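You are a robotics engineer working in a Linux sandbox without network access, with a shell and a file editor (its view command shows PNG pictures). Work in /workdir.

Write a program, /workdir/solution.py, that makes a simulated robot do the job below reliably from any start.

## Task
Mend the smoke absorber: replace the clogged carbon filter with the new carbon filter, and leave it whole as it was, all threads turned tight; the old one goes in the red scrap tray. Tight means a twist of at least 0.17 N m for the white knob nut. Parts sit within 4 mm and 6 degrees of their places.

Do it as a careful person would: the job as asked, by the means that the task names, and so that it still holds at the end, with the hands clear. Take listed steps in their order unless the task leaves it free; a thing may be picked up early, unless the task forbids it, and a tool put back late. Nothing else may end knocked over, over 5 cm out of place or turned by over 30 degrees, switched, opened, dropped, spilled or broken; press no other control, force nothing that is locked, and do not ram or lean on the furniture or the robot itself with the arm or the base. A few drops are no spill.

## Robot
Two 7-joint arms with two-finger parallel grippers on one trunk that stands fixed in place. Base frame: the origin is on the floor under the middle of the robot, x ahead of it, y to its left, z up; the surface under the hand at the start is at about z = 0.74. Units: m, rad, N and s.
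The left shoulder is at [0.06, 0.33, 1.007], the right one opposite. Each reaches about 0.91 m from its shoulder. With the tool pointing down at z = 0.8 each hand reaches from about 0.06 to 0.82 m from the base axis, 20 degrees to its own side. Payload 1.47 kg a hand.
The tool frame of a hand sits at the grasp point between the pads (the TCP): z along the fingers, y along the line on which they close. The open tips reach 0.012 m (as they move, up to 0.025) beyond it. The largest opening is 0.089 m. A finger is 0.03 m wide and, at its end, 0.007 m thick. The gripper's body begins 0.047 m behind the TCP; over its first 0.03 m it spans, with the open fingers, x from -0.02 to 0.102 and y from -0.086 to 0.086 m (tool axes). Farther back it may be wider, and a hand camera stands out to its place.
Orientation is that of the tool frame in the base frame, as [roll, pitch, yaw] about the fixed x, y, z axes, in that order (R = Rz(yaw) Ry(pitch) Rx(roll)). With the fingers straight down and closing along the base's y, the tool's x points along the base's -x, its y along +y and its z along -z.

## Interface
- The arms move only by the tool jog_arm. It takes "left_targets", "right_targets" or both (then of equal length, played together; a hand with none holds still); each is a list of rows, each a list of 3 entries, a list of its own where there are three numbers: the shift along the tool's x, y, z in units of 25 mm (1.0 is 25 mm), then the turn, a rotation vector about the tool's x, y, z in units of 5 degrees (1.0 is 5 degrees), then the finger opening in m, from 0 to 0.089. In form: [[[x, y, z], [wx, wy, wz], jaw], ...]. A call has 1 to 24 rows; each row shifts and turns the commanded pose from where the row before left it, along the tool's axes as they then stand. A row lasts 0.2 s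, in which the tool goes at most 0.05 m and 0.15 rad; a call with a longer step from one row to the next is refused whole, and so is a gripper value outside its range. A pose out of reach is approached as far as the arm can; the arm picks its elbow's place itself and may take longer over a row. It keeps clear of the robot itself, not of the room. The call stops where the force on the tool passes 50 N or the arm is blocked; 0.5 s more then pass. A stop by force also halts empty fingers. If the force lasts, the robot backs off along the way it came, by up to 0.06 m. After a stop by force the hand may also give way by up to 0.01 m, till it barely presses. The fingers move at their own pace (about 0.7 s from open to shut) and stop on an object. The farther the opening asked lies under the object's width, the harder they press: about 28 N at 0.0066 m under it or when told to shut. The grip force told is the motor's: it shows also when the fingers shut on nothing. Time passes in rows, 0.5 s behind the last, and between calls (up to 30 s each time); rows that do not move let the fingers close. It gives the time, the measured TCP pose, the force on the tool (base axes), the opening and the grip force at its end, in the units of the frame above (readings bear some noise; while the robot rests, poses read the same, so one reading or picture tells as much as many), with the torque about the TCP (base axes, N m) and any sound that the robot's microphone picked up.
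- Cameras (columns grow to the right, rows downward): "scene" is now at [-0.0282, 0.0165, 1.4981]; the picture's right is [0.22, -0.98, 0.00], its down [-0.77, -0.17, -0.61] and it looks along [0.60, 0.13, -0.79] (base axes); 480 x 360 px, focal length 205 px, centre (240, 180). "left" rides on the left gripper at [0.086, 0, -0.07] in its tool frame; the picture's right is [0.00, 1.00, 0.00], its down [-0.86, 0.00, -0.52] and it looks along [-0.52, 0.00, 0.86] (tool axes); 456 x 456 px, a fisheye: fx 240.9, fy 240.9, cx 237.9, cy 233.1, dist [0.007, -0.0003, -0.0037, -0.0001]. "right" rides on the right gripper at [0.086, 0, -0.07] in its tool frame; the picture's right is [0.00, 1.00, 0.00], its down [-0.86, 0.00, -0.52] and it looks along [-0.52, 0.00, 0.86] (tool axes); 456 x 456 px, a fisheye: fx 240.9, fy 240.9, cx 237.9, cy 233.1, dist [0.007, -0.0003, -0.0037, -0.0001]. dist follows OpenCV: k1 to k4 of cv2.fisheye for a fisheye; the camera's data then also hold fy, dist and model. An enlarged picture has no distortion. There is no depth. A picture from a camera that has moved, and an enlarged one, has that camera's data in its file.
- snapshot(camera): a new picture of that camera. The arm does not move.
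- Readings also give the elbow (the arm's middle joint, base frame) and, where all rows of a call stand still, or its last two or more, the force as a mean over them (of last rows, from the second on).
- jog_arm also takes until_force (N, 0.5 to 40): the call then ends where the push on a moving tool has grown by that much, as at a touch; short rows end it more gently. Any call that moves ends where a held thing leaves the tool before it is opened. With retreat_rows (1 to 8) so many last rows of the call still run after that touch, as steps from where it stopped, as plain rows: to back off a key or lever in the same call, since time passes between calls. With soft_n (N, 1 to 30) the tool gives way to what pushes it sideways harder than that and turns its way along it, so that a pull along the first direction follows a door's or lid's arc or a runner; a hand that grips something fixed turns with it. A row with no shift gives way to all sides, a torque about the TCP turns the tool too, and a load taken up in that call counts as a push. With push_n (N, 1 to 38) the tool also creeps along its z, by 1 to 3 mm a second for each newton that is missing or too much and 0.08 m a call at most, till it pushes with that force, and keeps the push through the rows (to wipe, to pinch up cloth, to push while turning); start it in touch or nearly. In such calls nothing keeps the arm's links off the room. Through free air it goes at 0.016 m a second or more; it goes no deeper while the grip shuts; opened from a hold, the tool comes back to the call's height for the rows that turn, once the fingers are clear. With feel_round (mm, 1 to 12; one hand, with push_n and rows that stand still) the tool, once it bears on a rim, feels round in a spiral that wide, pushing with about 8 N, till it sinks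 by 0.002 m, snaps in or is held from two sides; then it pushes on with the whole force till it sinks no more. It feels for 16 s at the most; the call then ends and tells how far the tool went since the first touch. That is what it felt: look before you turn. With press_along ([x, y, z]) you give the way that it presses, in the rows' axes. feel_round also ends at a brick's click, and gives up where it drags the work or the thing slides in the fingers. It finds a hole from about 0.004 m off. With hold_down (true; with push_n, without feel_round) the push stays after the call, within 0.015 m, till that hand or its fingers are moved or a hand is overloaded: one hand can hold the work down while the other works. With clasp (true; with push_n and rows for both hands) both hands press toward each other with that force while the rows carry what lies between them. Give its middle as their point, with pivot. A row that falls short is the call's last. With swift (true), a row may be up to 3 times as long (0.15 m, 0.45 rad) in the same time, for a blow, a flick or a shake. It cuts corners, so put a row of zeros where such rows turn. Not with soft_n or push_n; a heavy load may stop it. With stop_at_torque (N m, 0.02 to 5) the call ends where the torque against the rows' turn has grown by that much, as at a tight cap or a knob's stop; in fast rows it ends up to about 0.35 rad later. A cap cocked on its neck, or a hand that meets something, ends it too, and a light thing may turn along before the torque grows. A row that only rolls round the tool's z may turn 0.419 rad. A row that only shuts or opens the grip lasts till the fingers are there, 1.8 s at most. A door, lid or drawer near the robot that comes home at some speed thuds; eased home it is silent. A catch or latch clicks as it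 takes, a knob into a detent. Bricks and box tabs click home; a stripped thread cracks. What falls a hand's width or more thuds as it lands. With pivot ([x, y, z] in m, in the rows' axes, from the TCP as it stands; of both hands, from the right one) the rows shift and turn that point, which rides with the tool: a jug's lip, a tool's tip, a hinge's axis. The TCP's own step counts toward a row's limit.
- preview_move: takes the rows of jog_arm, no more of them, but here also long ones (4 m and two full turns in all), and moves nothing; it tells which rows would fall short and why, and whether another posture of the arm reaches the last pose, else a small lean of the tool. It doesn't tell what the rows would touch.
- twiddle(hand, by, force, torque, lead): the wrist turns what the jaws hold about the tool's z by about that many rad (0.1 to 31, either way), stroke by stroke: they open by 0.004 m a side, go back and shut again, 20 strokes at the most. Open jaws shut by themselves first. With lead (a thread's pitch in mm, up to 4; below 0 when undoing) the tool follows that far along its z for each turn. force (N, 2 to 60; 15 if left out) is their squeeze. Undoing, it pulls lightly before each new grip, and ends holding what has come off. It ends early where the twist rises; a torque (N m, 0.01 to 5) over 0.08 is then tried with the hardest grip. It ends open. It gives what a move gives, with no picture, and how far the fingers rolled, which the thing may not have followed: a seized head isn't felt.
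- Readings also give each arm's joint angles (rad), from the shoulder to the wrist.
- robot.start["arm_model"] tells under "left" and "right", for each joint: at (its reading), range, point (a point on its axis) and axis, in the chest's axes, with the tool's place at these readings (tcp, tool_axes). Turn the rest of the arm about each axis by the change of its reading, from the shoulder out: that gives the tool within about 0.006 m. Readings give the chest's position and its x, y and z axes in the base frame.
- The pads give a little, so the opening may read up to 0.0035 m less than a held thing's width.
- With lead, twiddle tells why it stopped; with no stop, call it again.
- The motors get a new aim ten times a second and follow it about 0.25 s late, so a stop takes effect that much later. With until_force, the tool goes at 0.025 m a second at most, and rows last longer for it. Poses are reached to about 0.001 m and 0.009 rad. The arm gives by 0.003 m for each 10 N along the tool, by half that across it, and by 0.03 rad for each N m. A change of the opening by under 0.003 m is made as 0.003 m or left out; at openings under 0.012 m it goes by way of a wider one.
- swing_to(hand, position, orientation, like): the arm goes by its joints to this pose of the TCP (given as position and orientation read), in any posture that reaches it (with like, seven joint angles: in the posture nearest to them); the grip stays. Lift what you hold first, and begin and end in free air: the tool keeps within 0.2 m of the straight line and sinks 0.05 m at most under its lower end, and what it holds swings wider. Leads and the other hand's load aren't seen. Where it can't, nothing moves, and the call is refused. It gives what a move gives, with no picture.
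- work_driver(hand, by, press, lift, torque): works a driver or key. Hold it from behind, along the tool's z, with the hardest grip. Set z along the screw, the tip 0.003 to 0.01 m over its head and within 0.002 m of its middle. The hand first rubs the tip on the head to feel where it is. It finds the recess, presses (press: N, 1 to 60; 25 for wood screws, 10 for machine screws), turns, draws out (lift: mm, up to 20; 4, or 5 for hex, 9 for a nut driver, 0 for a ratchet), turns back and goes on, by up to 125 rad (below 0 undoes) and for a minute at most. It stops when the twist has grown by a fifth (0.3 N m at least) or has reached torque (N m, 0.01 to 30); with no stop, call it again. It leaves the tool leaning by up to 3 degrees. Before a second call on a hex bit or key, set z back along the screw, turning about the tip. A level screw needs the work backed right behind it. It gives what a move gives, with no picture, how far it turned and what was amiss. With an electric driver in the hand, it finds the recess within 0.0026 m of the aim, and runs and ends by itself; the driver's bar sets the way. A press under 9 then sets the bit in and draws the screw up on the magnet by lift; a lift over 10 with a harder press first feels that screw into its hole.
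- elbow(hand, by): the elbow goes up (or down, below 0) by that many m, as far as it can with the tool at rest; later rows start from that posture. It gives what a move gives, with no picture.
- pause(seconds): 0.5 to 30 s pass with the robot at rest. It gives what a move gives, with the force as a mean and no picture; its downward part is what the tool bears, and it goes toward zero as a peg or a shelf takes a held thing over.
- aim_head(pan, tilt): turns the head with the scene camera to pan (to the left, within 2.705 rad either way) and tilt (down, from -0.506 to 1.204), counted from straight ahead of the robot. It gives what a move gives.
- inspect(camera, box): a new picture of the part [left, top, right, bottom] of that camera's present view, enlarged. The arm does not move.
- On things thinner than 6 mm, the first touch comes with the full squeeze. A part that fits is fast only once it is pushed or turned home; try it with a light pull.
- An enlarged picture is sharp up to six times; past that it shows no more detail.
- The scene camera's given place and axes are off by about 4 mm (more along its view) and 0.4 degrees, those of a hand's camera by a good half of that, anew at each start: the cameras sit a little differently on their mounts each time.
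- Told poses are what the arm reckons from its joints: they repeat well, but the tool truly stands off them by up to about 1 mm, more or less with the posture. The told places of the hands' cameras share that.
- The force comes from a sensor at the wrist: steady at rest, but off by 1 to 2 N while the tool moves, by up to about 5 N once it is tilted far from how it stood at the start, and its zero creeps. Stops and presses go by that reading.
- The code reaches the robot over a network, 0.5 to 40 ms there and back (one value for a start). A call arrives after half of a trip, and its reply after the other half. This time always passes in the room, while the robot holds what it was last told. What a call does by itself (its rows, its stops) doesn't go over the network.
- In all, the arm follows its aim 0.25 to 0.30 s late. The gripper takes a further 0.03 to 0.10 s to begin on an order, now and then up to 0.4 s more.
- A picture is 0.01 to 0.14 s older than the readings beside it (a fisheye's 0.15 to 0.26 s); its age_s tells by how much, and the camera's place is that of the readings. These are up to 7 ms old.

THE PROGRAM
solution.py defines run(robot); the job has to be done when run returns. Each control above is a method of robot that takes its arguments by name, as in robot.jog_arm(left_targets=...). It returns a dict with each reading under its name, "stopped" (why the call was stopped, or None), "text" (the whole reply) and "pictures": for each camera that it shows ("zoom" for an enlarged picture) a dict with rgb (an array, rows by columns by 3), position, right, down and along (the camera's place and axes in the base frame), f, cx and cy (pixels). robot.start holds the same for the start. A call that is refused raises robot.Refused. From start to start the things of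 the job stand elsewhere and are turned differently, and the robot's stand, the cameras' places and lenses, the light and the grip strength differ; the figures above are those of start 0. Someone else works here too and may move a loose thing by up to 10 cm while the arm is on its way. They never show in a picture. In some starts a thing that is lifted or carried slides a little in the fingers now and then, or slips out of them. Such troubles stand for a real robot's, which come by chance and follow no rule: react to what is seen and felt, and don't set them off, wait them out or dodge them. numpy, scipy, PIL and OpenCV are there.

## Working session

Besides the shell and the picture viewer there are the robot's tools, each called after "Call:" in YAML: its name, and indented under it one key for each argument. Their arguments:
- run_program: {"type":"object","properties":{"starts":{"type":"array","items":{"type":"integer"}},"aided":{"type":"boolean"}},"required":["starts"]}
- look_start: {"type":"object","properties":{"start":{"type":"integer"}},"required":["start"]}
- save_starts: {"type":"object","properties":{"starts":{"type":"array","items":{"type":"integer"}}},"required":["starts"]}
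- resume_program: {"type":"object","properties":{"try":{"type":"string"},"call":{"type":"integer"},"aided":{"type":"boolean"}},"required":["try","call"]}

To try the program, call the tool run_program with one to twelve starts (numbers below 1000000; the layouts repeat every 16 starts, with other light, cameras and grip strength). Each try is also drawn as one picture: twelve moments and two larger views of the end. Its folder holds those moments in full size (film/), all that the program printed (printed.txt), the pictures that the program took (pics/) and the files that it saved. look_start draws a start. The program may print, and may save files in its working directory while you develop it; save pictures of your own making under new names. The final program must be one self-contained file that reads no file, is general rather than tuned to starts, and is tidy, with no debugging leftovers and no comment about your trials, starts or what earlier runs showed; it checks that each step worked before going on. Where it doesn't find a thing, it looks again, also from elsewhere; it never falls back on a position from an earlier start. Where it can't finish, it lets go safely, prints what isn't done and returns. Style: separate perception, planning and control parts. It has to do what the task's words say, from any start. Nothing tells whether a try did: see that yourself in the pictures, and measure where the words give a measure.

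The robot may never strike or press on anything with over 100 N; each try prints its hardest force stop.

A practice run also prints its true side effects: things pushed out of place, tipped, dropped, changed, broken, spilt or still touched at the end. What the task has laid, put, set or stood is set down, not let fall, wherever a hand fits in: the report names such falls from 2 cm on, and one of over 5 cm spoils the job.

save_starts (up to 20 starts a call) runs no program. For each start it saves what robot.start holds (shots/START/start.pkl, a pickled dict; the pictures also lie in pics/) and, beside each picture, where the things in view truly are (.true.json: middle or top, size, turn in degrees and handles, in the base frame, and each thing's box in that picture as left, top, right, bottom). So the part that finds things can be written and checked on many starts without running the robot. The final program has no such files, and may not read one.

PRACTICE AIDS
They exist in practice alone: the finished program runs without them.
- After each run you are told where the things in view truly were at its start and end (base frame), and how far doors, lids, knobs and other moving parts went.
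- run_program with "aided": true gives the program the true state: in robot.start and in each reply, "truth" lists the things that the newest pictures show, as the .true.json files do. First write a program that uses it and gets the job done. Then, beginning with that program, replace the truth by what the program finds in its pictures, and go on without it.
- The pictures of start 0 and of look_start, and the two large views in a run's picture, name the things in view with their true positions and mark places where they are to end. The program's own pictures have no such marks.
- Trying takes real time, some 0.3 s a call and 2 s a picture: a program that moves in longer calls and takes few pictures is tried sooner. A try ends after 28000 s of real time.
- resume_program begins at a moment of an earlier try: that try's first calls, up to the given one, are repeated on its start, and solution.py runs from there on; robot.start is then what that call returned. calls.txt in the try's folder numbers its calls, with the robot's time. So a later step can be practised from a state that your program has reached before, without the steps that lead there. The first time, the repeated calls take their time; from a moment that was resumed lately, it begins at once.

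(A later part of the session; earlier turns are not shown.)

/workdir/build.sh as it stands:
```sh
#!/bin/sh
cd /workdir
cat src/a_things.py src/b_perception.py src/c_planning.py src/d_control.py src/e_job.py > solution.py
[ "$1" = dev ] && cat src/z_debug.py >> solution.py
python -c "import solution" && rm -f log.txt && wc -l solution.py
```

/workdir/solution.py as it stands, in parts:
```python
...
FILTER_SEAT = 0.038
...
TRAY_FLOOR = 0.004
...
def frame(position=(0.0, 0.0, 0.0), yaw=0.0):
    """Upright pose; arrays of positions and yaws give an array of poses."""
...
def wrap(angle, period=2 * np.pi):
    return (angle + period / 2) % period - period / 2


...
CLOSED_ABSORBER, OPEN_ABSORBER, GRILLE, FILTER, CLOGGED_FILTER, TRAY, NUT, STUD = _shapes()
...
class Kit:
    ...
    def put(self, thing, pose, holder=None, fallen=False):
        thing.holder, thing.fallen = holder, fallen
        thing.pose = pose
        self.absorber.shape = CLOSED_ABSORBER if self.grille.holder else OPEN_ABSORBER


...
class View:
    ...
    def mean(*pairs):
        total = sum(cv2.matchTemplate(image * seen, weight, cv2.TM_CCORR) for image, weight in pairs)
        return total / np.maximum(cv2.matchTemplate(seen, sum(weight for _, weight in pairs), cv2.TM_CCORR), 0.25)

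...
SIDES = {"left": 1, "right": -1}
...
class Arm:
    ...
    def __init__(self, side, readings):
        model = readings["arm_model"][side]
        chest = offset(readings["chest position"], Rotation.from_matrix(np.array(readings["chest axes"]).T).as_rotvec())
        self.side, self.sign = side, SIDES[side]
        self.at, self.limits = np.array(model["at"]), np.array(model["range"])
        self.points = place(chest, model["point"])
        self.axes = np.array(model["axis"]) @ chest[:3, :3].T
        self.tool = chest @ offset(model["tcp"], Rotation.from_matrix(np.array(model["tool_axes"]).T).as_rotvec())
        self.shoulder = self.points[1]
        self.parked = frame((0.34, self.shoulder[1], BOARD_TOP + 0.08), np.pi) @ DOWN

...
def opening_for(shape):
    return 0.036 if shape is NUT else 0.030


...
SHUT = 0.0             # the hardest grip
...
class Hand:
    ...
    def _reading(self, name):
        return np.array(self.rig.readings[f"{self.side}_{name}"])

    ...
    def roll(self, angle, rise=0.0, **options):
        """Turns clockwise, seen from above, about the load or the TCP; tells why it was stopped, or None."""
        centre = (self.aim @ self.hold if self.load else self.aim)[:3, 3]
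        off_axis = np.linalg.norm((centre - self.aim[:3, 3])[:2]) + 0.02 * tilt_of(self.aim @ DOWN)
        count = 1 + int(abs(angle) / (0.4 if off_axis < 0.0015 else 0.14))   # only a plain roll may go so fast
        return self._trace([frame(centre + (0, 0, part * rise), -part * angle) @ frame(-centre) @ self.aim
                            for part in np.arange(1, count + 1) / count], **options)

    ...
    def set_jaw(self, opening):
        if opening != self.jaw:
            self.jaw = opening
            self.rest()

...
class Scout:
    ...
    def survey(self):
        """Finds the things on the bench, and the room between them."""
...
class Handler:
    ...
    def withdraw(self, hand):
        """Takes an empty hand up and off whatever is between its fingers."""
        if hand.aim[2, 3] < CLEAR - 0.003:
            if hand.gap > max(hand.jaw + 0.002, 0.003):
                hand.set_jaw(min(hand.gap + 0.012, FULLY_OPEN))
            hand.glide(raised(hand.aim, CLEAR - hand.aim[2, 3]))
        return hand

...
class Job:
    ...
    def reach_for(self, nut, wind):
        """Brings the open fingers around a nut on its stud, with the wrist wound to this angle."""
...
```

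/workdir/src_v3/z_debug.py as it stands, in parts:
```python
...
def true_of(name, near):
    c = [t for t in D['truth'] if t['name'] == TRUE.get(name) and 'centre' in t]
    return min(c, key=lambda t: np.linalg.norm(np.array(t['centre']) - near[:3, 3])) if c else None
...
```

View /workdir/runs/031_start207/film.png

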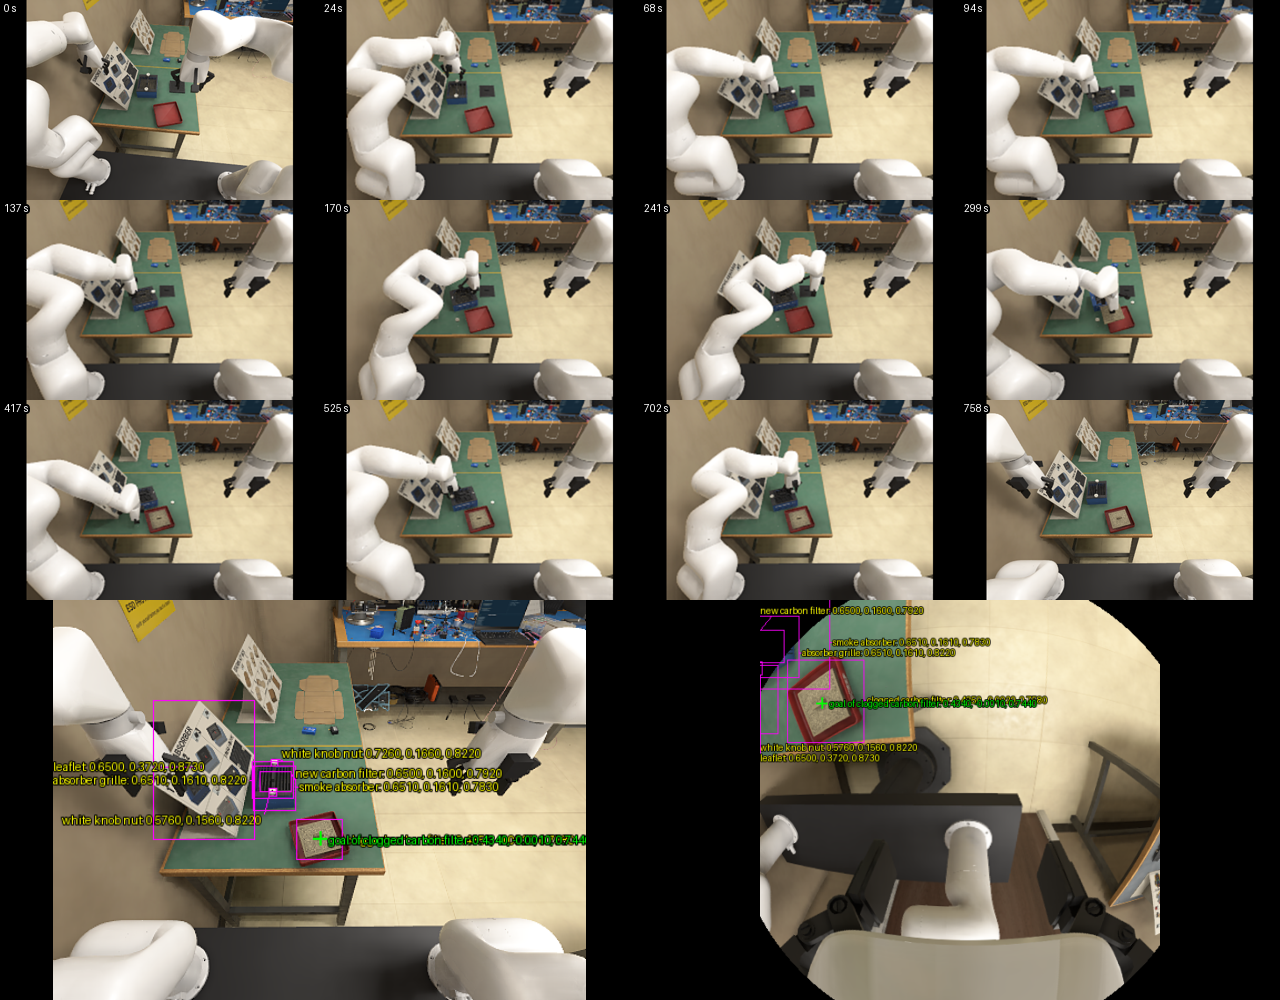

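```bash
cd /workdir && grep -ilE "probe|breakaway" *.py src*/*.py runs/*/solution.py 2>/dev/null | head; ls -d runs/* | sed 's/_start.*//' | sort | uniq -c | tail -40; cat src/z_debug.py
```

```text
src/x_tq.py
src_v3/x_tq.py
runs/021_start55/solution.py
runs/021_start56/solution.py
runs/022_start56/solution.py
runs/022_start57/solution.py
runs/022_start58/solution.py
runs/023_start56/solution.py
runs/023_start57/solution.py
runs/024_start55/solution.py
      1 runs/002
      1 runs/003
      1 runs/004
      1 runs/005
      1 runs/006
      4 runs/007
      1 runs/008
     12 runs/009
      4 runs/010
      1 runs/011
      4 runs/012
     12 runs/013
      6 runs/014
      1 runs/015
      3 runs/016
      6 runs/017
      4 runs/018
     12 runs/019
     12 runs/020
      2 runs/021
      3 runs/022
      2 runs/023
      4 runs/024
      4 runs/025
      3 runs/026
     12 runs/027
      1 runs/028
      2 runs/029
     12 runs/030
     12 runs/031


# ---- development hooks (not part of the final program) ----
import pickle, time, traceback, zlib
np.set_printoptions(precision=2, suppress=True, linewidth=200)
_f = open('log.txt', 'a')
D = dict(job=None, truth=[], n=0, pics=[], width=0, t0=time.time())
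def log(*a):
    _f.write(' '.join(map(str, a)) + '\n'); _f.flush()
TRUE = {'smoke absorber': 'smoke absorber', 'scrap tray': 'scrap tray', 'new filter': 'new carbon filter',
        'clogged filter': 'clogged carbon filter', 'grille': 'absorber grille', 'first nut': 'white knob nut', 'second nut': 'white knob nut'}
def true_of(name, near):
    c = [t for t in D['truth'] if t['name'] == TRUE.get(name) and 'centre' in t]
    return min(c, key=lambda t: np.linalg.norm(np.array(t['centre']) - near[:3, 3])) if c else None
def versus(thing, pose):
    t = true_of(thing.name, pose)
    if not t: return ''
    mid = place(pose, [[0, 0, thing.shape.height / 2]])[0]
    return f"err{(np.array(t['centre'])[:2] - mid[:2]) * 1e3} dz{(t['foot_top_z'][0] - pose[2, 3]) * 1e3:.1f} yaw{np.degrees(wrap(np.radians(t['yaw']) - yaw_of(pose), np.pi)):.0f} tilt{t['tilt']}"
LAST = {}
def in_hand(h):
    t = true_of(h.load.name, h.load_pose)
    if not t: return ''
    return f"rel{(np.linalg.inv(h.pose) @ [*t['centre'], 1])[:3] * 1e3}"
def watch(truth):
    held = [TRUE.get(h.load.name) for h in D['job'].hands.values() if h.load]
    if 'smoke absorber' in held: LAST.clear(); return
    for t in truth or []:
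        if 'centre' not in t or t['name'] not in list(TRUE.values()) + ['leaflet']: continue
        c = np.array(t['centre']); old = LAST.setdefault(t['name'], [])
        if t['name'] in held: old.clear(); continue
        d = [np.linalg.norm(c - o) for o in old]
        if len(old) == (2 if 'nut' in t['name'] else 1) and min(d) > 0.006: log('EVENT', t['name'], 'moved', old[int(np.argmin(d))] * 1e3, '->', c * 1e3, 'tilt', t['tilt'])
        if d and (min(d) < 0.02 or len(old) == (2 if 'nut' in t['name'] else 1)): old[int(np.argmin(d))] = c
        else: old.append(c)
_call = Rig.call
def call(self, control, **a):
    D['n'] += 1
    stopped = _call(self, control, **a); r = self.readings; D['truth'] = r.get('truth', D['truth'])
    side = a.get('hand') or ('left' if 'left_targets' in a else 'right')
    h = D['job'].hands[side]; rows = a.get(side + '_targets', [])
    extra = [l[:150] for l in r['text'].split('\n') if l and not l.startswith(('left_', 'right_', 'chest', 'head', 'time_s', 'stopped in', 'left joints allow', 'right joints allow', 'stops so far'))]
    opts = {k: v for k, v in a.items() if k in ('until_force', 'stop_at_torque', 'push_n', 'feel_round')}
    like = f" dq{abs(np.array(a['like']) - h.joints).max():.2f}" if 'like' in a else ''
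    watch(r.get('truth'))
    log(f"  {D['n']} {r['time_s']} {control[:5]} {side[0]} n{len(rows)}{opts or ''}{like} p{h.pose[:3, 3] * 1e3} q3/7 {h.joints[[2, 6]]} w{h.arm.width(h.joints):.3f} F{np.array(r[side + '_force'])} T{r[side + '_ft_torque'][2]} gap{h.gap * 1e3:.1f}",
        ('HELD ' + versus(h.load, h.load_pose) + ' ' + in_hand(h)) if h.load else '', (stopped or '')[:200], extra or '')
    return stopped
Rig.call = call
_enlarge = Rig.enlarge
def enlarge(self, camera, corners):
    D['n'] += 1
    z = self.robot.inspect(camera=camera, box=[int(v) for v in corners]); D['truth'] = z.get('truth', D['truth']); pic = z['pictures']['zoom']; watch(z.get('truth'))
    j = D['job']; h = j.hands.get(camera)
    D['pics'].append(dict(n=D['n'], camera=camera, pic=pic, truth=z.get('truth'), who=[f.name for f in traceback.extract_stack()[-6:-1] if f.name != 'wrapped'],
                          things={t.name: t.pose for t in j.kit.things}, tool=h and h.pose, mount=h and h.mount, gap=h and h.gap, hold=h and h.hold, load=h and h.load and h.load.name))
    log('  picture', len(D['pics']) - 1, camera)
    return pic
Rig.enlarge = enlarge
_fit = fit_outline
def fit_outline(views, shape, guess, *a):
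    f = _fit(views, shape, guess, *a); d = np.linalg.inv(guess) @ f.pose
    if any(x.name == 'find_fallen' for x in traceback.extract_stack()[-4:]): D.setdefault('fits', []).append((f.support * f.count, f.support, f.count)); return f
    log(f"    fit {[k for k, v in globals().items() if v is shape][0]} sup{f.support:.2f} n{f.count} d{d[:3, 3] * 1e3}{np.degrees(turn_of(d))}", f"mount{f.mount[:3, 3] * 1e3}{np.degrees(turn_of(f.mount))}" if len(views) > 1 else '')
    return f
_find_fallen = find_fallen
def find_fallen(views, shape, *a):
    D['fits'] = [(0, 0, 0)]; p = _find_fallen(views, shape, *a)
    log(f"    fallen {[k for k, v in globals().items() if v is shape][0]} {p is not None} sup/n {np.array(max(D['fits'])[1:])}")
    return p
_search = search
def search(view, shape, guess, radius, *a):
    r = _search(view, shape, guess, radius, *a)
    if any(x.name == 'find_fallen' for x in traceback.extract_stack()[-5:]): return r
    log(f"    search {[k for k, v in globals().items() if v is shape][0]} r{radius} {np.array([s for s, _ in r])} d{(r[0][1] - guess)[:2, 3] * 1e3}")
    return r
def trace(cls, name):
    fn = getattr(cls, name)
    def wrapped(self, *a, **k):
        names = [x.name if isinstance(x, Thing) else x.side for x in a if isinstance(x, (Thing, Hand))]
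        if name != 'sight': log(name.upper(), *names)
        try:
            r = fn(self, *a, **k)
        except Trouble as t:
            if not hasattr(t, 'logged'): t.logged = True; log('TROUBLE in', name, t)
            raise
        if name == 'sight': log('SIGHT', *names, r is not None, 'fallen' * a[1].fallen, versus(a[1], a[1].pose), f"mytilt{np.degrees(tilt_of(a[1].pose)):.0f}")
        if name == 'examine': log('EXAMINED', *names, r, versus(a[1], a[1].pose), f"mytilt{np.degrees(tilt_of(a[1].pose)):.0f}", a[2] * 1e3)
        if name == 'check_hold': log('HOLD', versus(a[0].load, a[0].load_pose), f'slid{r * 1e3:.1f}')
        if name == 'lower': log('LOWERED', r, f'over{(a[0].load_pose[2, 3] - a[1][2, 3]) * 1e3:.1f}', a[0].load.name, a[2:])
        return r
    setattr(cls, name, wrapped)
for _c, _names in ((Scout, 'survey sight locate check_hold measure_stud _find_near examine'), (Handler, 'move _pick reach line_up lower deliver give_up lift_off _lay_down'),
                   (Job, 'get_ready bring_within_reach put_back unscrew take_off start_thread screw_on check_seat reach_for')):
    for _n in _names.split(): trace(_c, _n)
_attempt = Job.attempt
_find_lost = Scout.find_lost
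def find_lost(self):
    try: _find_lost(self)
    except Trouble as t:
        log('TROUBLE in find_lost', t); raise
Scout.find_lost = find_lost
_init = Job.__init__
def init(self, robot):
    D['job'] = self; _init(self, robot)
Job.__init__ = init
_run = run
def run(robot):
    try:
        _run(robot)
    except Exception:
        log(traceback.format_exc()); print(traceback.format_exc()[-400:])
    finally:
        log('END real', round(time.time() - D['t0']))
        pickle.dump(D['pics'], open('shots.pkl', 'wb'))
```

```bash
cd /workdir && cat src/x_tq.py; ls src; for r in runs/021_* runs/022_* runs/023_* runs/024_*; do echo "== $r"; head -c 700 $r/printed.txt; done; tail -n 1 runs/031_start2{05,07,10}/calls.txt; grep -h twiddle runs/030_start110/log.txt | head -3; grep -h "twidd" runs/030_start110/log.txt | cut -c1-420
```

```text
def _probe(job, nut):
    hand, _ = job.reach_for(nut, 0.0)
    def yaw():
        t = true_of(nut.name, nut.pose); a = true_of('smoke absorber', nut.pose); return t['yaw'] - a['yaw'] if t and a else np.nan
    def tq(): return hand._reading('ft_torque')[2]
    y0 = yaw(); pts = []
    hand.set_jaw(SHUT); hand.roll(-1.3)
    for k in range(18):
        hand.roll(0.3 if k < 1 else 0.07); pts.append((wrap(yaw() - y0, 360), tq()))
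    pts = np.array(pts); use = (pts[:, 1] > 0.08) & (np.r_[0, -np.diff(pts[:, 0])] >= 3)
    print(nut.name, 'end twist about %.2f' % np.mean(pts[use, 1] + 0.0095 * pts[use, 0]), ' '.join(f'{t:.2f}/{y:.0f}' for y, t in pts[5:]))
    hand.set_jaw(opening_for(NUT)); job.handler.withdraw(hand)
def _run(robot):
    job = Job(robot); steps = job.steps()
    for _, s in steps[:10]: job.attempt(s)
    for nut in job.kit.nuts: _probe(job, nut)
a_things.py
b_perception.py
c_planning.py
d_control.py
e_job.py
x_exp.py
x_inj.py
x_lean.py
x_tq.py
z_debug.py
== runs/021_start55
as found, undoing first nut [-0.05, -0.04, -0.03, -0.05, -0.05, -0.04, -0.03, -0.03, -0.03, -0.03, -0.04, -0.02, -0.04, -0.02, -0.03, -0.01, -0.03, -0.03, -0.01, -0.03, -0.02, -0.03] yaw 25.2
after, undoing first nut [-0.22, -0.24, -0.19, -0.14, -0.21, -0.19, -0.28, -0.28, -0.28, -0.23, -0.22, -0.25, -0.25, -0.18, -0.15, -0.1, -0.14, -0.16, -0.08, -0.2, -0.16, -0.13] yaw 25.2
after, undoing second nut [-0.2, -0.11, -0.16, -0.15, -0.14, -0.16, -0.14, -0.09, -0.08, -0.06, -0.05, -0.02, -0.05, -0.07, -0.05, -0.03, -0.04, -0.04, 0.0, -0.04, -0.01, -0.03] yaw 25.3
== runs/021_start56
as found, undoing first nut [-0.06, -0.05, -0.07, -0.04, -0.05, -0.02, -0.04, -0.04, -0.02, -0.04, -0.02, -0.03, -0.01, -0.01, -0.01, 0.0, -0.01, 0.02, -0.02, -0.03, -0.03, -0.02] yaw 25.3
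after, undoing first nut [-0.15, -0.13, -0.13, -0.11, -0.07, -0.1, -0.11, -0.09, -0.05, -0.08, -0.08, -0.03, -0.09, -0.04, -0.05, -0.04, -0.04, -0.06, -0.02, -0.07, -0.04, -0.04] yaw 25.0
after, undoing second nut [-0.19, -0.03, -0.1, -0.09, -0.07, -0.1, -0.13, -0.12, -0.07, -0.1, -0.07, -0.08, -0.07, -0.07, -0.05, -0.02, -0.02, -0.03, -0.02, -0.02, -0.01, -0.03] yaw 25.3
== runs/022_start56
after, on first nut -0.01/0 0.03/0 0.08/0 0.04/-1 0.12/-1 0.09/-2 0.10/-2 0.11/-4 0.08/-5 0.13/-7 0.13/-8 0.11/-9 0.09/-9
after, on second nut 0.07/0 0.06/0 0.06/0 0.04/-1 0.15/-1 0.12/-1 0.09/-2 -0.01/-2 0.04/-2 0.07/-3 -0.04/-3 0.01/-3 -0.02/-3
== runs/022_start57
after, on first nut -0.01/0 0.01/0 -0.01/0 0.01/0 -0.02/0 0.04/0 0.04/0 0.08/0 0.09/-1 0.10/-2 0.15/-4 0.13/-5 0.16/-5
after, on second nut -0.00/0 0.09/0 0.08/-1 0.12/-1 0.06/-1 0.03/-1 0.02/-2 0.08/-2 0.00/-2 -0.04/-2 -0.05/-2 -0.03/-2 0.01/-2
== runs/022_start58
after, on first nut -0.00/0 0.03/0 0.02/0 0.01/0 0.02/0 0.01/-1 0.02/-1 0.00/-1 0.11/-1 0.08/-2 0.07/-4 -0.01/-5 0.13/-7
after, on second nut -0.02/0 0.09/0 0.08/0 0.08/-1 0.10/-1 0.13/-1 0.09/-2 0.09/-2 0.10/-3 0.11/-3 0.07/-4 0.09/-4 0.06/-4
== runs/023_start56
first nut steps 0 0.01/51 0.01/28 0.03/24 0.03/19 0.04/15 0.05/10 0.05/5 0.09/1 0.06/-4 0.13/-8 0.20/-12 0.20/-17 0.22/-22 0.31/-26 0.25/-26 0.19/-26 0.16/-26
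first nut twiddle 65 0.09:-19(r1.08,s3) 0.13:-19(r0.00,s2) 0.17:-19(r0.02,s2) 0.17:-20(r0.00,s2) 0.21:-21(r0.02,s2) 0.26:-24(r0.02,s2) 0.26:-27(r0.02,s2) 0.26:-32(r0.02,s2) 0.3:-33(r0.02,s2) 0.35:-36(r2.62,s5) 0.4:-37(r3.00,s3 None) 0.5:-39(r3.00,s2 None) 0.6:-41(r2.30,s4 it turns too hard, or the strokes slip, at about 0.49 N m) 0.8:-42(r3.00,s3 None) 1.0:-42(r3.00,s3 None)
second nut steps 0 -0.03/52 -0.01/29 0.01/24 0.01/20 0.01/15 0.01/10 0.04/6 0.06/1 0.05/-3 0.09/-8 0.12/-12 0.14/-14 0.13/-17 0.22/-19 0.25/-23 0.27/-26 0.31/-29
s== runs/023_start57
first nut steps 0 0.02/52 0.03/29 0.01/24 0.01/19 0.01/15 0.04/10 0.04/6 0.08/1 0.07/-3 0.11/-8 0.18/-12 0.15/-17 0.28/-21 0.36/-26 0.32/-28 0.12/-29 0.16/-29
first nut twiddle 61 0.09:-20(r1.08,s3) 0.13:-20(r0.00,s2) 0.17:-20(r0.02,s2) 0.17:-21(r0.02,s2) 0.21:-25(r0.00,s2) 0.26:-30(r0.02,s2) 0.26:-33(r0.02,s2) 0.26:-35(r0.00,s2) 0.3:-36(r3.00,s3 None) 0.35:-38(r1.97,s5) 0.4:-40(r3.00,s3 None) 0.5:-41(r3.00,s4 None) 0.6:-42(r3.00,s3 None) 0.8:-43(r3.00,s2 None) 1.0:-44(r3.00,s3 None)
second nut steps 0 0.00/52 0.02/29 -0.03/25 0.02/20 0.03/15 0.02/11 0.03/6 0.05/2 0.05/-3 0.10/-7 0.09/-12 0.18/-16 0.16/-20 0.32/-25 0.31/-30 0.39/-34 0.33/-36
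second nut twiddle 45 0.26:-34(r1.43,s3) 0.26:-36(== runs/024_start55
first nut end twist about 0.21 0.01/37 0.00/33 0.04/29 0.04/25 0.07/21 0.08/17 0.09/13 0.11/9 0.21/6 0.17/2 0.20/-2 0.20/-3 0.18/-3
second nut end twist about 0.27 0.05/27 0.06/23 0.09/19 0.09/15 0.17/12 0.22/7 0.13/4 0.31/0 0.34/-4 0.35/-7 0.42/-9 0.35/-10 0.16/-10
== runs/024_start56
first nut end twist about 0.28 0.02/38 0.05/34 0.03/30 0.05/26 0.09/22 0.12/18 0.17/13 0.14/10 0.15/6 0.22/2 0.35/-2 0.38/-6 0.42/-9
second nut end twist about 0.26 0.00/38 0.01/34 0.02/30 0.04/26 0.05/22 0.09/18 0.12/14 0.08/10 0.20/6 0.25/2 0.25/-1 0.23/-2 0.09/-2
== runs/024_start59
first nut end twist about 0.31 0.04/37 0.06/33 0.08/29 0.06/25 0.07/21 0.12/17 0.22/14 0.25/10 0.18/9 0.20/9 0.26/7 0.24/4 0.30/1
second nut end twist about 0.30 0.05/31 0.06/27 0.08/23 0.10/19 0.12/15 0.19/11 0.17/8 0.29/4 0.31/1 0.36/-4 0.38/-6 0.42/-9 0.35/-11
== runs/024_start60
first nut end twist about 0.25 0.04/31 0.03/27 0.05/23 0.09/19 0.12/15 0.13/11 0.13/7 0.16/3 0.27/0 0.32/-4 0.29/-8 0.45/-11 0.40/-14
second nut end twist about 0.27 0.00/38 0.01/34 0.03/30 0.05/26 0.07/22 0.12/18 0.11/14 0.13/10 0.26/6 0.20/3 0.31/-1 0.30/-4 0.35/-7
==> runs/031_start205/calls.txt <==
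412 752.7 s swing_to

==> runs/031_start207/calls.txt <==
406 758.1 s swing_to

==> runs/031_start210/calls.txt <==
418 759.0 s swing_to
  316 542.0 twidd r n0 p[ 588.5 -117.6  841.4] q3/7 [ 0.14 -0.92] w0.296 F[-0.3  1.  -0.2] T0.0 gap37.1  the twist at the wrist rose to the torque asked for ['fingers rolled: 0.017', 'strokes: 2', 'stopped: the twist at the wrist rose to the torque asked for']
  317 553.4 twidd r n0 p[ 588.5 -117.4  841.3] q3/7 [ 0.14 -0.88] w0.296 F[-0.1  1.1 -0.1] T0.0 gap37.1  the twist at the wrist rose to the torque asked for ['fingers rolled: 0.017', 'strokes: 2', 'stopped: the twist at the wrist rose to the torque asked for']
  318 565.2 twidd r n0 p[ 588.5 -117.3  841.3] q3/7 [ 0.11 -0.72] w0.294 F[-0.1  1.1  0.2] T-0.01 gap35.9  the twist at the wrist rose to the torque asked for ['fingers rolled: 0.017', 'strokes: 2', 'stopped: the twist at the wrist rose to the torque asked for']
  319 576.6 twidd r n0 p[ 588.5 -117.1  841.3] q3/7 [ 0.11 -0.67] w0.293 F[-0.1  1.2  0. ] T0.0 gap35.9  the twist at the wrist rose to the torque asked for ['fingers rolled: 0.017', 'strokes: 2', 'stopped: the twist at the wrist rose to the torque asked for']
  390 704.1 twidd l n0 p[657.7  16.3 842.6] q3/7 [-0.13  0.99] w0.275 F[ 0.1 -0.3  0.3] T0.01 gap37.4  the twist at the wrist rose to the torque asked for ['fingers rolled: 0.017', 'strokes: 2', 'stopped: the twist at the wrist rose to the torque asked for']
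  391 715.7 twidd l n0 p[657.8  16.5 842.7] q3/7 [-0.12  0.97] w0.275 F[ 0.  -0.3  0.7] T0.01 gap37.4  the twist at the wrist rose to the torque asked for ['fingers rolled: 0.017', 'strokes: 2', 'stopped: the twist at the wrist rose to the torque asked for']
  392 727.1 twidd l n0 p[657.9  16.7 842.7] q3/7 [-0.11  0.91] w0.277 F[ 0.1 -0.4  0.5] T0.01 gap37.4  the twist at the wrist rose to the torque asked for ['fingers rolled: 0.017', 'strokes: 2', 'stopped: the twist at the wrist rose to the torque asked for']
  393 738.7 twidd l n0 p[657.8  16.7 842.7] q3/7 [-0.1   0.89] w0.277 F[ 0.1 -0.5  0.6] T0.01 gap37.4  the twist at the wrist rose to the torque asked for ['fingers rolled: 0.017', 'strokes: 2', 'stopped: the twist at the wrist rose to the torque asked for']
```

```bash
cd /workdir && ls shots | head -3 && cat > src/x_end.py <<'EOF'

class _Proxy:
    def __init__(self, robot):
        self._r = robot
        self.start = dict(robot.start)
        if 'arm_model' not in self.start:
            print('no arm model in the resumed start')
            self.start['arm_model'] = _MODEL
        self.start['pictures'] = {s: robot.snapshot(camera=s)['pictures'][s] for s in SIDES}
    def __getattr__(self, name): return getattr(self._r, name)
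def _probe(job, nut):
    hand, _ = job.reach_for(nut, 0.0)
    def yaw():
        t = true_of(nut.name, nut.pose); a = true_of('smoke absorber', nut.pose); return t['yaw'] - a['yaw'] if t and a else np.nan
    def tq(): return hand._reading('ft_torque')[2]
    y0 = yaw(); pts = []; t = true_of(nut.name, nut.pose); a = true_of('smoke absorber', nut.pose)
    print(nut.name, 'at', t['centre'], t['foot_top_z'], 'turn from the absorber %.0f' % wrap(y0, 360), 'tilt', t['tilt'])
    hand.set_jaw(SHUT); hand.roll(-1.3)
    for k in range(18):
        hand.roll(0.3 if k < 1 else 0.07); pts.append((wrap(yaw() - y0, 360), tq()))
    pts = np.array(pts); use = (pts[:, 1] > 0.08) & (np.r_[0, -np.diff(pts[:, 0])] >= 3)
    print('  end twist about %.2f' % np.mean(pts[use, 1] + 0.0095 * pts[use, 0]), ' '.join(f'{t:.2f}/{y:.0f}' for y, t in pts[3:]))
    hand.set_jaw(opening_for(NUT)); job.handler.withdraw(hand)
def _run(robot):
    job = Job(_Proxy(robot)); kit = job.kit
    kit.put(kit.old_filter, kit.tray.pose @ frame((0, 0, TRAY_FLOOR)), kit.tray)
    kit.put(kit.new_filter, kit.absorber.pose @ frame((0, 0, FILTER_SEAT)), kit.absorber)
    job.scout.survey()
    for nut in job.kit.nuts: _probe(job, nut)
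EOF
python - <<'EOF'
import pickle,glob,json,numpy as np
s=pickle.load(open(sorted(glob.glob('/workdir/shots/*/start.pkl'))[0],'rb'))
m=json.loads(json.dumps(s['arm_model'],default=lambda a:np.asarray(a).tolist()))
open('/workdir/src/x_model.py','w').write('\n_MODEL = '+repr(m)+'\n')
EOF
./build.sh dev && cat src/x_model.py src/x_end.py >> solution.py && python -c "import solution" && rm -f log.txt
```

```text
0
1
10
2143 solution.py
```

Call:
resume_program:
  try: "031_start207"
  call: 406
  aided: true

```text
start 207: the program ran to its end; ended at 836 s after 79 calls; force stops 0; side effects: none; picture: runs/032_start207/film.png
truly, at the start (base frame, m): smoke absorber middle [0.651, 0.161, 0.783], turned 3.0 degrees; new carbon filter middle [0.696, -0.064, 0.754], turned -89.0 degrees; absorber grille middle [0.651, 0.161, 0.822], turned 3.0 degrees; white knob nut middle [0.576, 0.156, 0.822], turned 3.0 degrees; white knob nut middle [0.726, 0.165, 0.822], turned 3.0 degrees; clogged carbon filter middle [0.651, 0.161, 0.792], turned 3.0 degrees; red scrap tray top [0.434, -0.001, 0.744], turned 16.0 degrees; leaflet middle [0.65, 0.372, 0.873], turned 1.0 degrees; scrap tray middle [0.434, -0.001, 0.754], turned 16.0 degrees
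truly, at the end (base frame, m): smoke absorber middle [0.651, 0.161, 0.783], turned 4.0 degrees; new carbon filter middle [0.649, 0.16, 0.792], turned 4.0 degrees; absorber grille middle [0.65, 0.161, 0.822], turned 3.0 degrees; white knob nut middle [0.576, 0.156, 0.822], turned -78.0 degrees; white knob nut middle [0.726, 0.166, 0.822], turned 161.0 degrees; clogged carbon filter middle [0.435, -0.002, 0.758], turned -74.0 degrees; red scrap tray top [0.434, -0.001, 0.744], turned 16.0 degrees; leaflet middle [0.65, 0.372, 0.873], turned 1.0 degrees; pulse tester middle [1.035, 0.04, 0.75], turned 80.0 degrees; scrap tray middle [0.434, -0.001, 0.754], turned 16.0 degrees; servo motor middle [1.034, -0.077, 0.75], turned 12.0 degrees
truly, parts that move: brown kit box inner wall turns from 90 (shut) to 0 (open) degrees: 0 at the start, 0 to 0 on the way, 0 at the end; brown kit box left front ear turns from 90 (shut) to 0 (open) degrees: -0 at the start, -0 to -0 on the way, -0 at the end; brown kit box wall top turns from 90 (shut) to 0 (open) degrees: -0 at the start, -0 to -0 on the way, -0 at the end
first nut at [0.576, 0.156, 0.822] [0.815, 0.83] turn from the absorber -80 tilt 0
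  end twist about 0.40 0.14/27 0.20/23 0.17/19 0.25/15 0.28/12 0.34/9 0.35/6 0.42/3 0.23/1 0.27/0 0.26/-1 0.32/-1 0.28/-1 0.20/-1 0.19/-1
second nut at [0.725, 0.166, 0.822] [0.815, 0.83] turn from the absorber 160 tilt 0
  end twist about 0.35 0.08/32 0.06/28 0.12/24 0.13/21 0.22/17 0.21/14 0.11/10 0.34/8 0.32/5 0.44/2 0.39/-2 0.34/-3 0.32/-3 0.26/-3 0.19/-3
```

Call:
resume_program:
  try: "031_start210"
  call: 418
  aided: true

```text
start 210: the program ran to its end; ended at 807 s after 48 calls; force stops 0; side effects: none; picture: runs/033_start210/film.png
truly, at the start (base frame, m): smoke absorber middle [0.696, -0.044, 0.783], turned -53.0 degrees; new carbon filter middle [0.438, -0.094, 0.754], turned -102.0 degrees; absorber grille middle [0.696, -0.044, 0.822], turned -53.0 degrees; white knob nut middle [0.651, 0.016, 0.822], turned -53.0 degrees; white knob nut middle [0.742, -0.104, 0.822], turned -53.0 degrees; clogged carbon filter middle [0.696, -0.044, 0.792], turned -53.0 degrees; red scrap tray top [0.45, 0.085, 0.744], turned 0.0 degrees; scrap tray middle [0.45, 0.085, 0.754], turned 0.0 degrees; leaflet middle [0.622, 0.32, 0.873], turned 1.0 degrees
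truly, at the end (base frame, m): smoke absorber middle [0.697, -0.044, 0.783], turned -53.0 degrees; new carbon filter middle [0.698, -0.044, 0.792], turned -53.0 degrees; absorber grille middle [0.697, -0.044, 0.822], turned -53.0 degrees; white knob nut middle [0.652, 0.016, 0.822], turned -103.0 degrees; clogged carbon filter middle [0.451, 0.086, 0.758], turned -90.0 degrees; red scrap tray top [0.45, 0.085, 0.744], turned 0.0 degrees; scrap tray middle [0.45, 0.085, 0.754], turned 0.0 degrees; leaflet middle [0.622, 0.32, 0.873], turned 1.0 degrees; servo motor middle [1.034, -0.077, 0.75], turned 12.0 degrees
truly, parts that move: brown kit box inner wall turns from 90 (shut) to 0 (open) degrees: 0 at the start, 0 to 0 on the way, 0 at the end; brown kit box wall top turns from 90 (shut) to 0 (open) degrees: -0 at the start, -0 to -0 on the way, -0 at the end; brown kit box left front ear turns from 90 (shut) to 0 (open) degrees: -0 at the start, -0 to -0 on the way, -0 at the end
first nut at [0.652, 0.016, 0.822] [0.815, 0.83] turn from the absorber -46 tilt 0
  end twist about 0.32 0.01/42 0.03/38 0.06/34 0.06/30 -0.04/26 0.08/22 0.12/19 0.16/15 0.19/11 0.24/8 0.28/5 0.34/1 0.37/-2 0.37/-4 0.32/-4
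lution.py", line 2157, in _probe
    hand, _ = job.reach_for(nut, 0.0)
              ~~~~~~~~~~~~~^^^^^^^^^^
  File "solution.py", line 2111, in wrapped
    r = fn(self, *a, **k)
  File "solution.py", line 1909, in reach_for
    hand = self.wrench(nut)
  File "solution.py", line 1904, in wrench
    raise Trouble(f"the {nut.name} is out of reach")
<run_path>.Trouble: the second nut is out of reach
```

Call:
resume_program:
  try: "031_start205"
  call: 412
  aided: true

```text
start 205: the program ran to its end; ended at 801 s after 48 calls; force stops 0; side effects: none; picture: runs/034_start205/film.png
truly, at the start (base frame, m): smoke absorber middle [0.692, 0.005, 0.783], turned -23.0 degrees; new carbon filter middle [0.452, -0.103, 0.754], turned 121.0 degrees; absorber grille middle [0.692, 0.005, 0.822], turned -23.0 degrees; white knob nut middle [0.622, 0.034, 0.822], turned -23.0 degrees; white knob nut middle [0.761, -0.024, 0.822], turned -23.0 degrees; clogged carbon filter middle [0.692, 0.005, 0.792], turned -23.0 degrees; red scrap tray top [0.4, 0.085, 0.744], turned 0.0 degrees; scrap tray middle [0.4, 0.085, 0.754], turned 0.0 degrees; leaflet middle [0.607, 0.339, 0.873], turned 8.0 degrees
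truly, at the end (base frame, m): smoke absorber middle [0.691, 0.006, 0.783], turned -23.0 degrees; new carbon filter middle [0.69, 0.007, 0.792], turned 157.0 degrees; absorber grille middle [0.692, 0.006, 0.822], turned -23.0 degrees; white knob nut middle [0.622, 0.035, 0.822], turned -46.0 degrees; clogged carbon filter middle [0.4, 0.085, 0.758], turned 0.0 degrees; red scrap tray top [0.4, 0.085, 0.744], turned 0.0 degrees; scrap tray middle [0.4, 0.085, 0.754], turned 0.0 degrees; leaflet middle [0.607, 0.339, 0.873], turned 8.0 degrees; servo motor middle [0.984, -0.077, 0.75], turned 12.0 degrees
truly, parts that move: brown kit box inner wall turns from 90 (shut) to 0 (open) degrees: 0 at the start, 0 to 0 on the way, 0 at the end; brown kit box wall top turns from 90 (shut) to 0 (open) degrees: -0 at the start, -0 to -0 on the way, -0 at the end; brown kit box right front ear turns from 90 (shut) to 0 (open) degrees: -0 at the start, -0 to -0 on the way, -0 at the end; brown kit box front wall turns from 90 (shut) to 0 (open) degrees: -0 at the start, -0 to -0 on the way, -0 at the end; brown kit box left front ear turns from 90 (shut) to 0 (open) degrees: -0 at the start, -0 to -0 on the way, -0 at the end
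first nut at [0.622, 0.035, 0.822] [0.815, 0.83] turn from the absorber -17 tilt 0
  end twist about 0.32 0.00/43 0.02/39 0.05/35 0.07/31 0.09/27 0.11/23 0.11/19 0.12/16 0.16/12 0.23/8 0.31/4 0.29/1 0.39/-2 0.41/-4 0.31/-6
lution.py", line 2157, in _probe
    hand, _ = job.reach_for(nut, 0.0)
              ~~~~~~~~~~~~~^^^^^^^^^^
  File "solution.py", line 2111, in wrapped
    r = fn(self, *a, **k)
  File "solution.py", line 1909, in reach_for
    hand = self.wrench(nut)
  File "solution.py", line 1904, in wrench
    raise Trouble(f"the {nut.name} is out of reach")
<run_path>.Trouble: the second nut is out of reach
```

Call:
resume_program:
  try: "031_start204"
  call: 519
  aided: true

```text
start 204: the program ran to its end; ended at 1031 s after 79 calls; force stops 0; side effects: none; picture: runs/035_start204/film.png
truly, at the start (base frame, m): smoke absorber middle [0.633, 0.123, 0.783], turned 4.0 degrees; new carbon filter middle [0.621, -0.118, 0.754], turned -77.0 degrees; absorber grille middle [0.633, 0.123, 0.822], turned 4.0 degrees; white knob nut middle [0.558, 0.118, 0.822], turned 4.0 degrees; white knob nut middle [0.708, 0.128, 0.822], turned 4.0 degrees; clogged carbon filter middle [0.633, 0.123, 0.792], turned 4.0 degrees; red scrap tray top [0.4, 0.085, 0.744], turned 0.0 degrees; scrap tray middle [0.4, 0.085, 0.754], turned 0.0 degrees; leaflet middle [0.672, 0.327, 0.873], turned 4.0 degrees
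truly, at the end (base frame, m): smoke absorber middle [0.633, 0.123, 0.783], turned 4.0 degrees; new carbon filter middle [0.633, 0.124, 0.792], turned 4.0 degrees; absorber grille middle [0.633, 0.124, 0.822], turned 4.0 degrees; white knob nut middle [0.558, 0.118, 0.822], turned -73.0 degrees; white knob nut middle [0.708, 0.128, 0.822], turned -79.0 degrees; clogged carbon filter middle [0.4, 0.085, 0.758], turned 0.0 degrees; red scrap tray top [0.4, 0.085, 0.744], turned 0.0 degrees; leaflet middle [0.672, 0.327, 0.873], turned 4.0 degrees; pulse tester middle [0.985, 0.04, 0.75], turned 80.0 degrees; scrap tray middle [0.4, 0.085, 0.754], turned 0.0 degrees; servo motor middle [0.984, -0.077, 0.75], turned 12.0 degrees; brown kit box inner wall middle [1.073, -0.01, 0.741], turned to 0.0 degrees (shut 90.0, open 0.0)
truly, parts that move: brown kit box inner wall turns from 90 (shut) to 0 (open) degrees: 0 at the start, 0 to 0 on the way, 0 at the end; brown kit box left front ear turns from 90 (shut) to 0 (open) degrees: -0 at the start, -0 to -0 on the way, -0 at the end; brown kit box front wall turns from 90 (shut) to 0 (open) degrees: -0 at the start, -0 to -0 on the way, -0 at the end
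first nut at [0.558, 0.118, 0.822] [0.815, 0.83] turn from the absorber -77 tilt 0
  end twist about 0.34 0.00/45 0.03/41 0.02/37 0.00/33 0.07/30 0.08/26 0.12/22 0.15/19 0.18/16 0.21/13 0.28/11 0.25/8 0.34/5 0.36/3 0.35/0
second nut at [0.708, 0.129, 0.822] [0.815, 0.83] turn from the absorber -80 tilt 0
  end twist about 0.29 0.04/28 0.08/24 0.07/20 0.13/16 0.21/13 0.21/10 0.31/7 0.26/4 0.28/1 0.13/-2 0.25/-3 0.26/-3 0.20/-3 0.22/-3 0.16/-3
```

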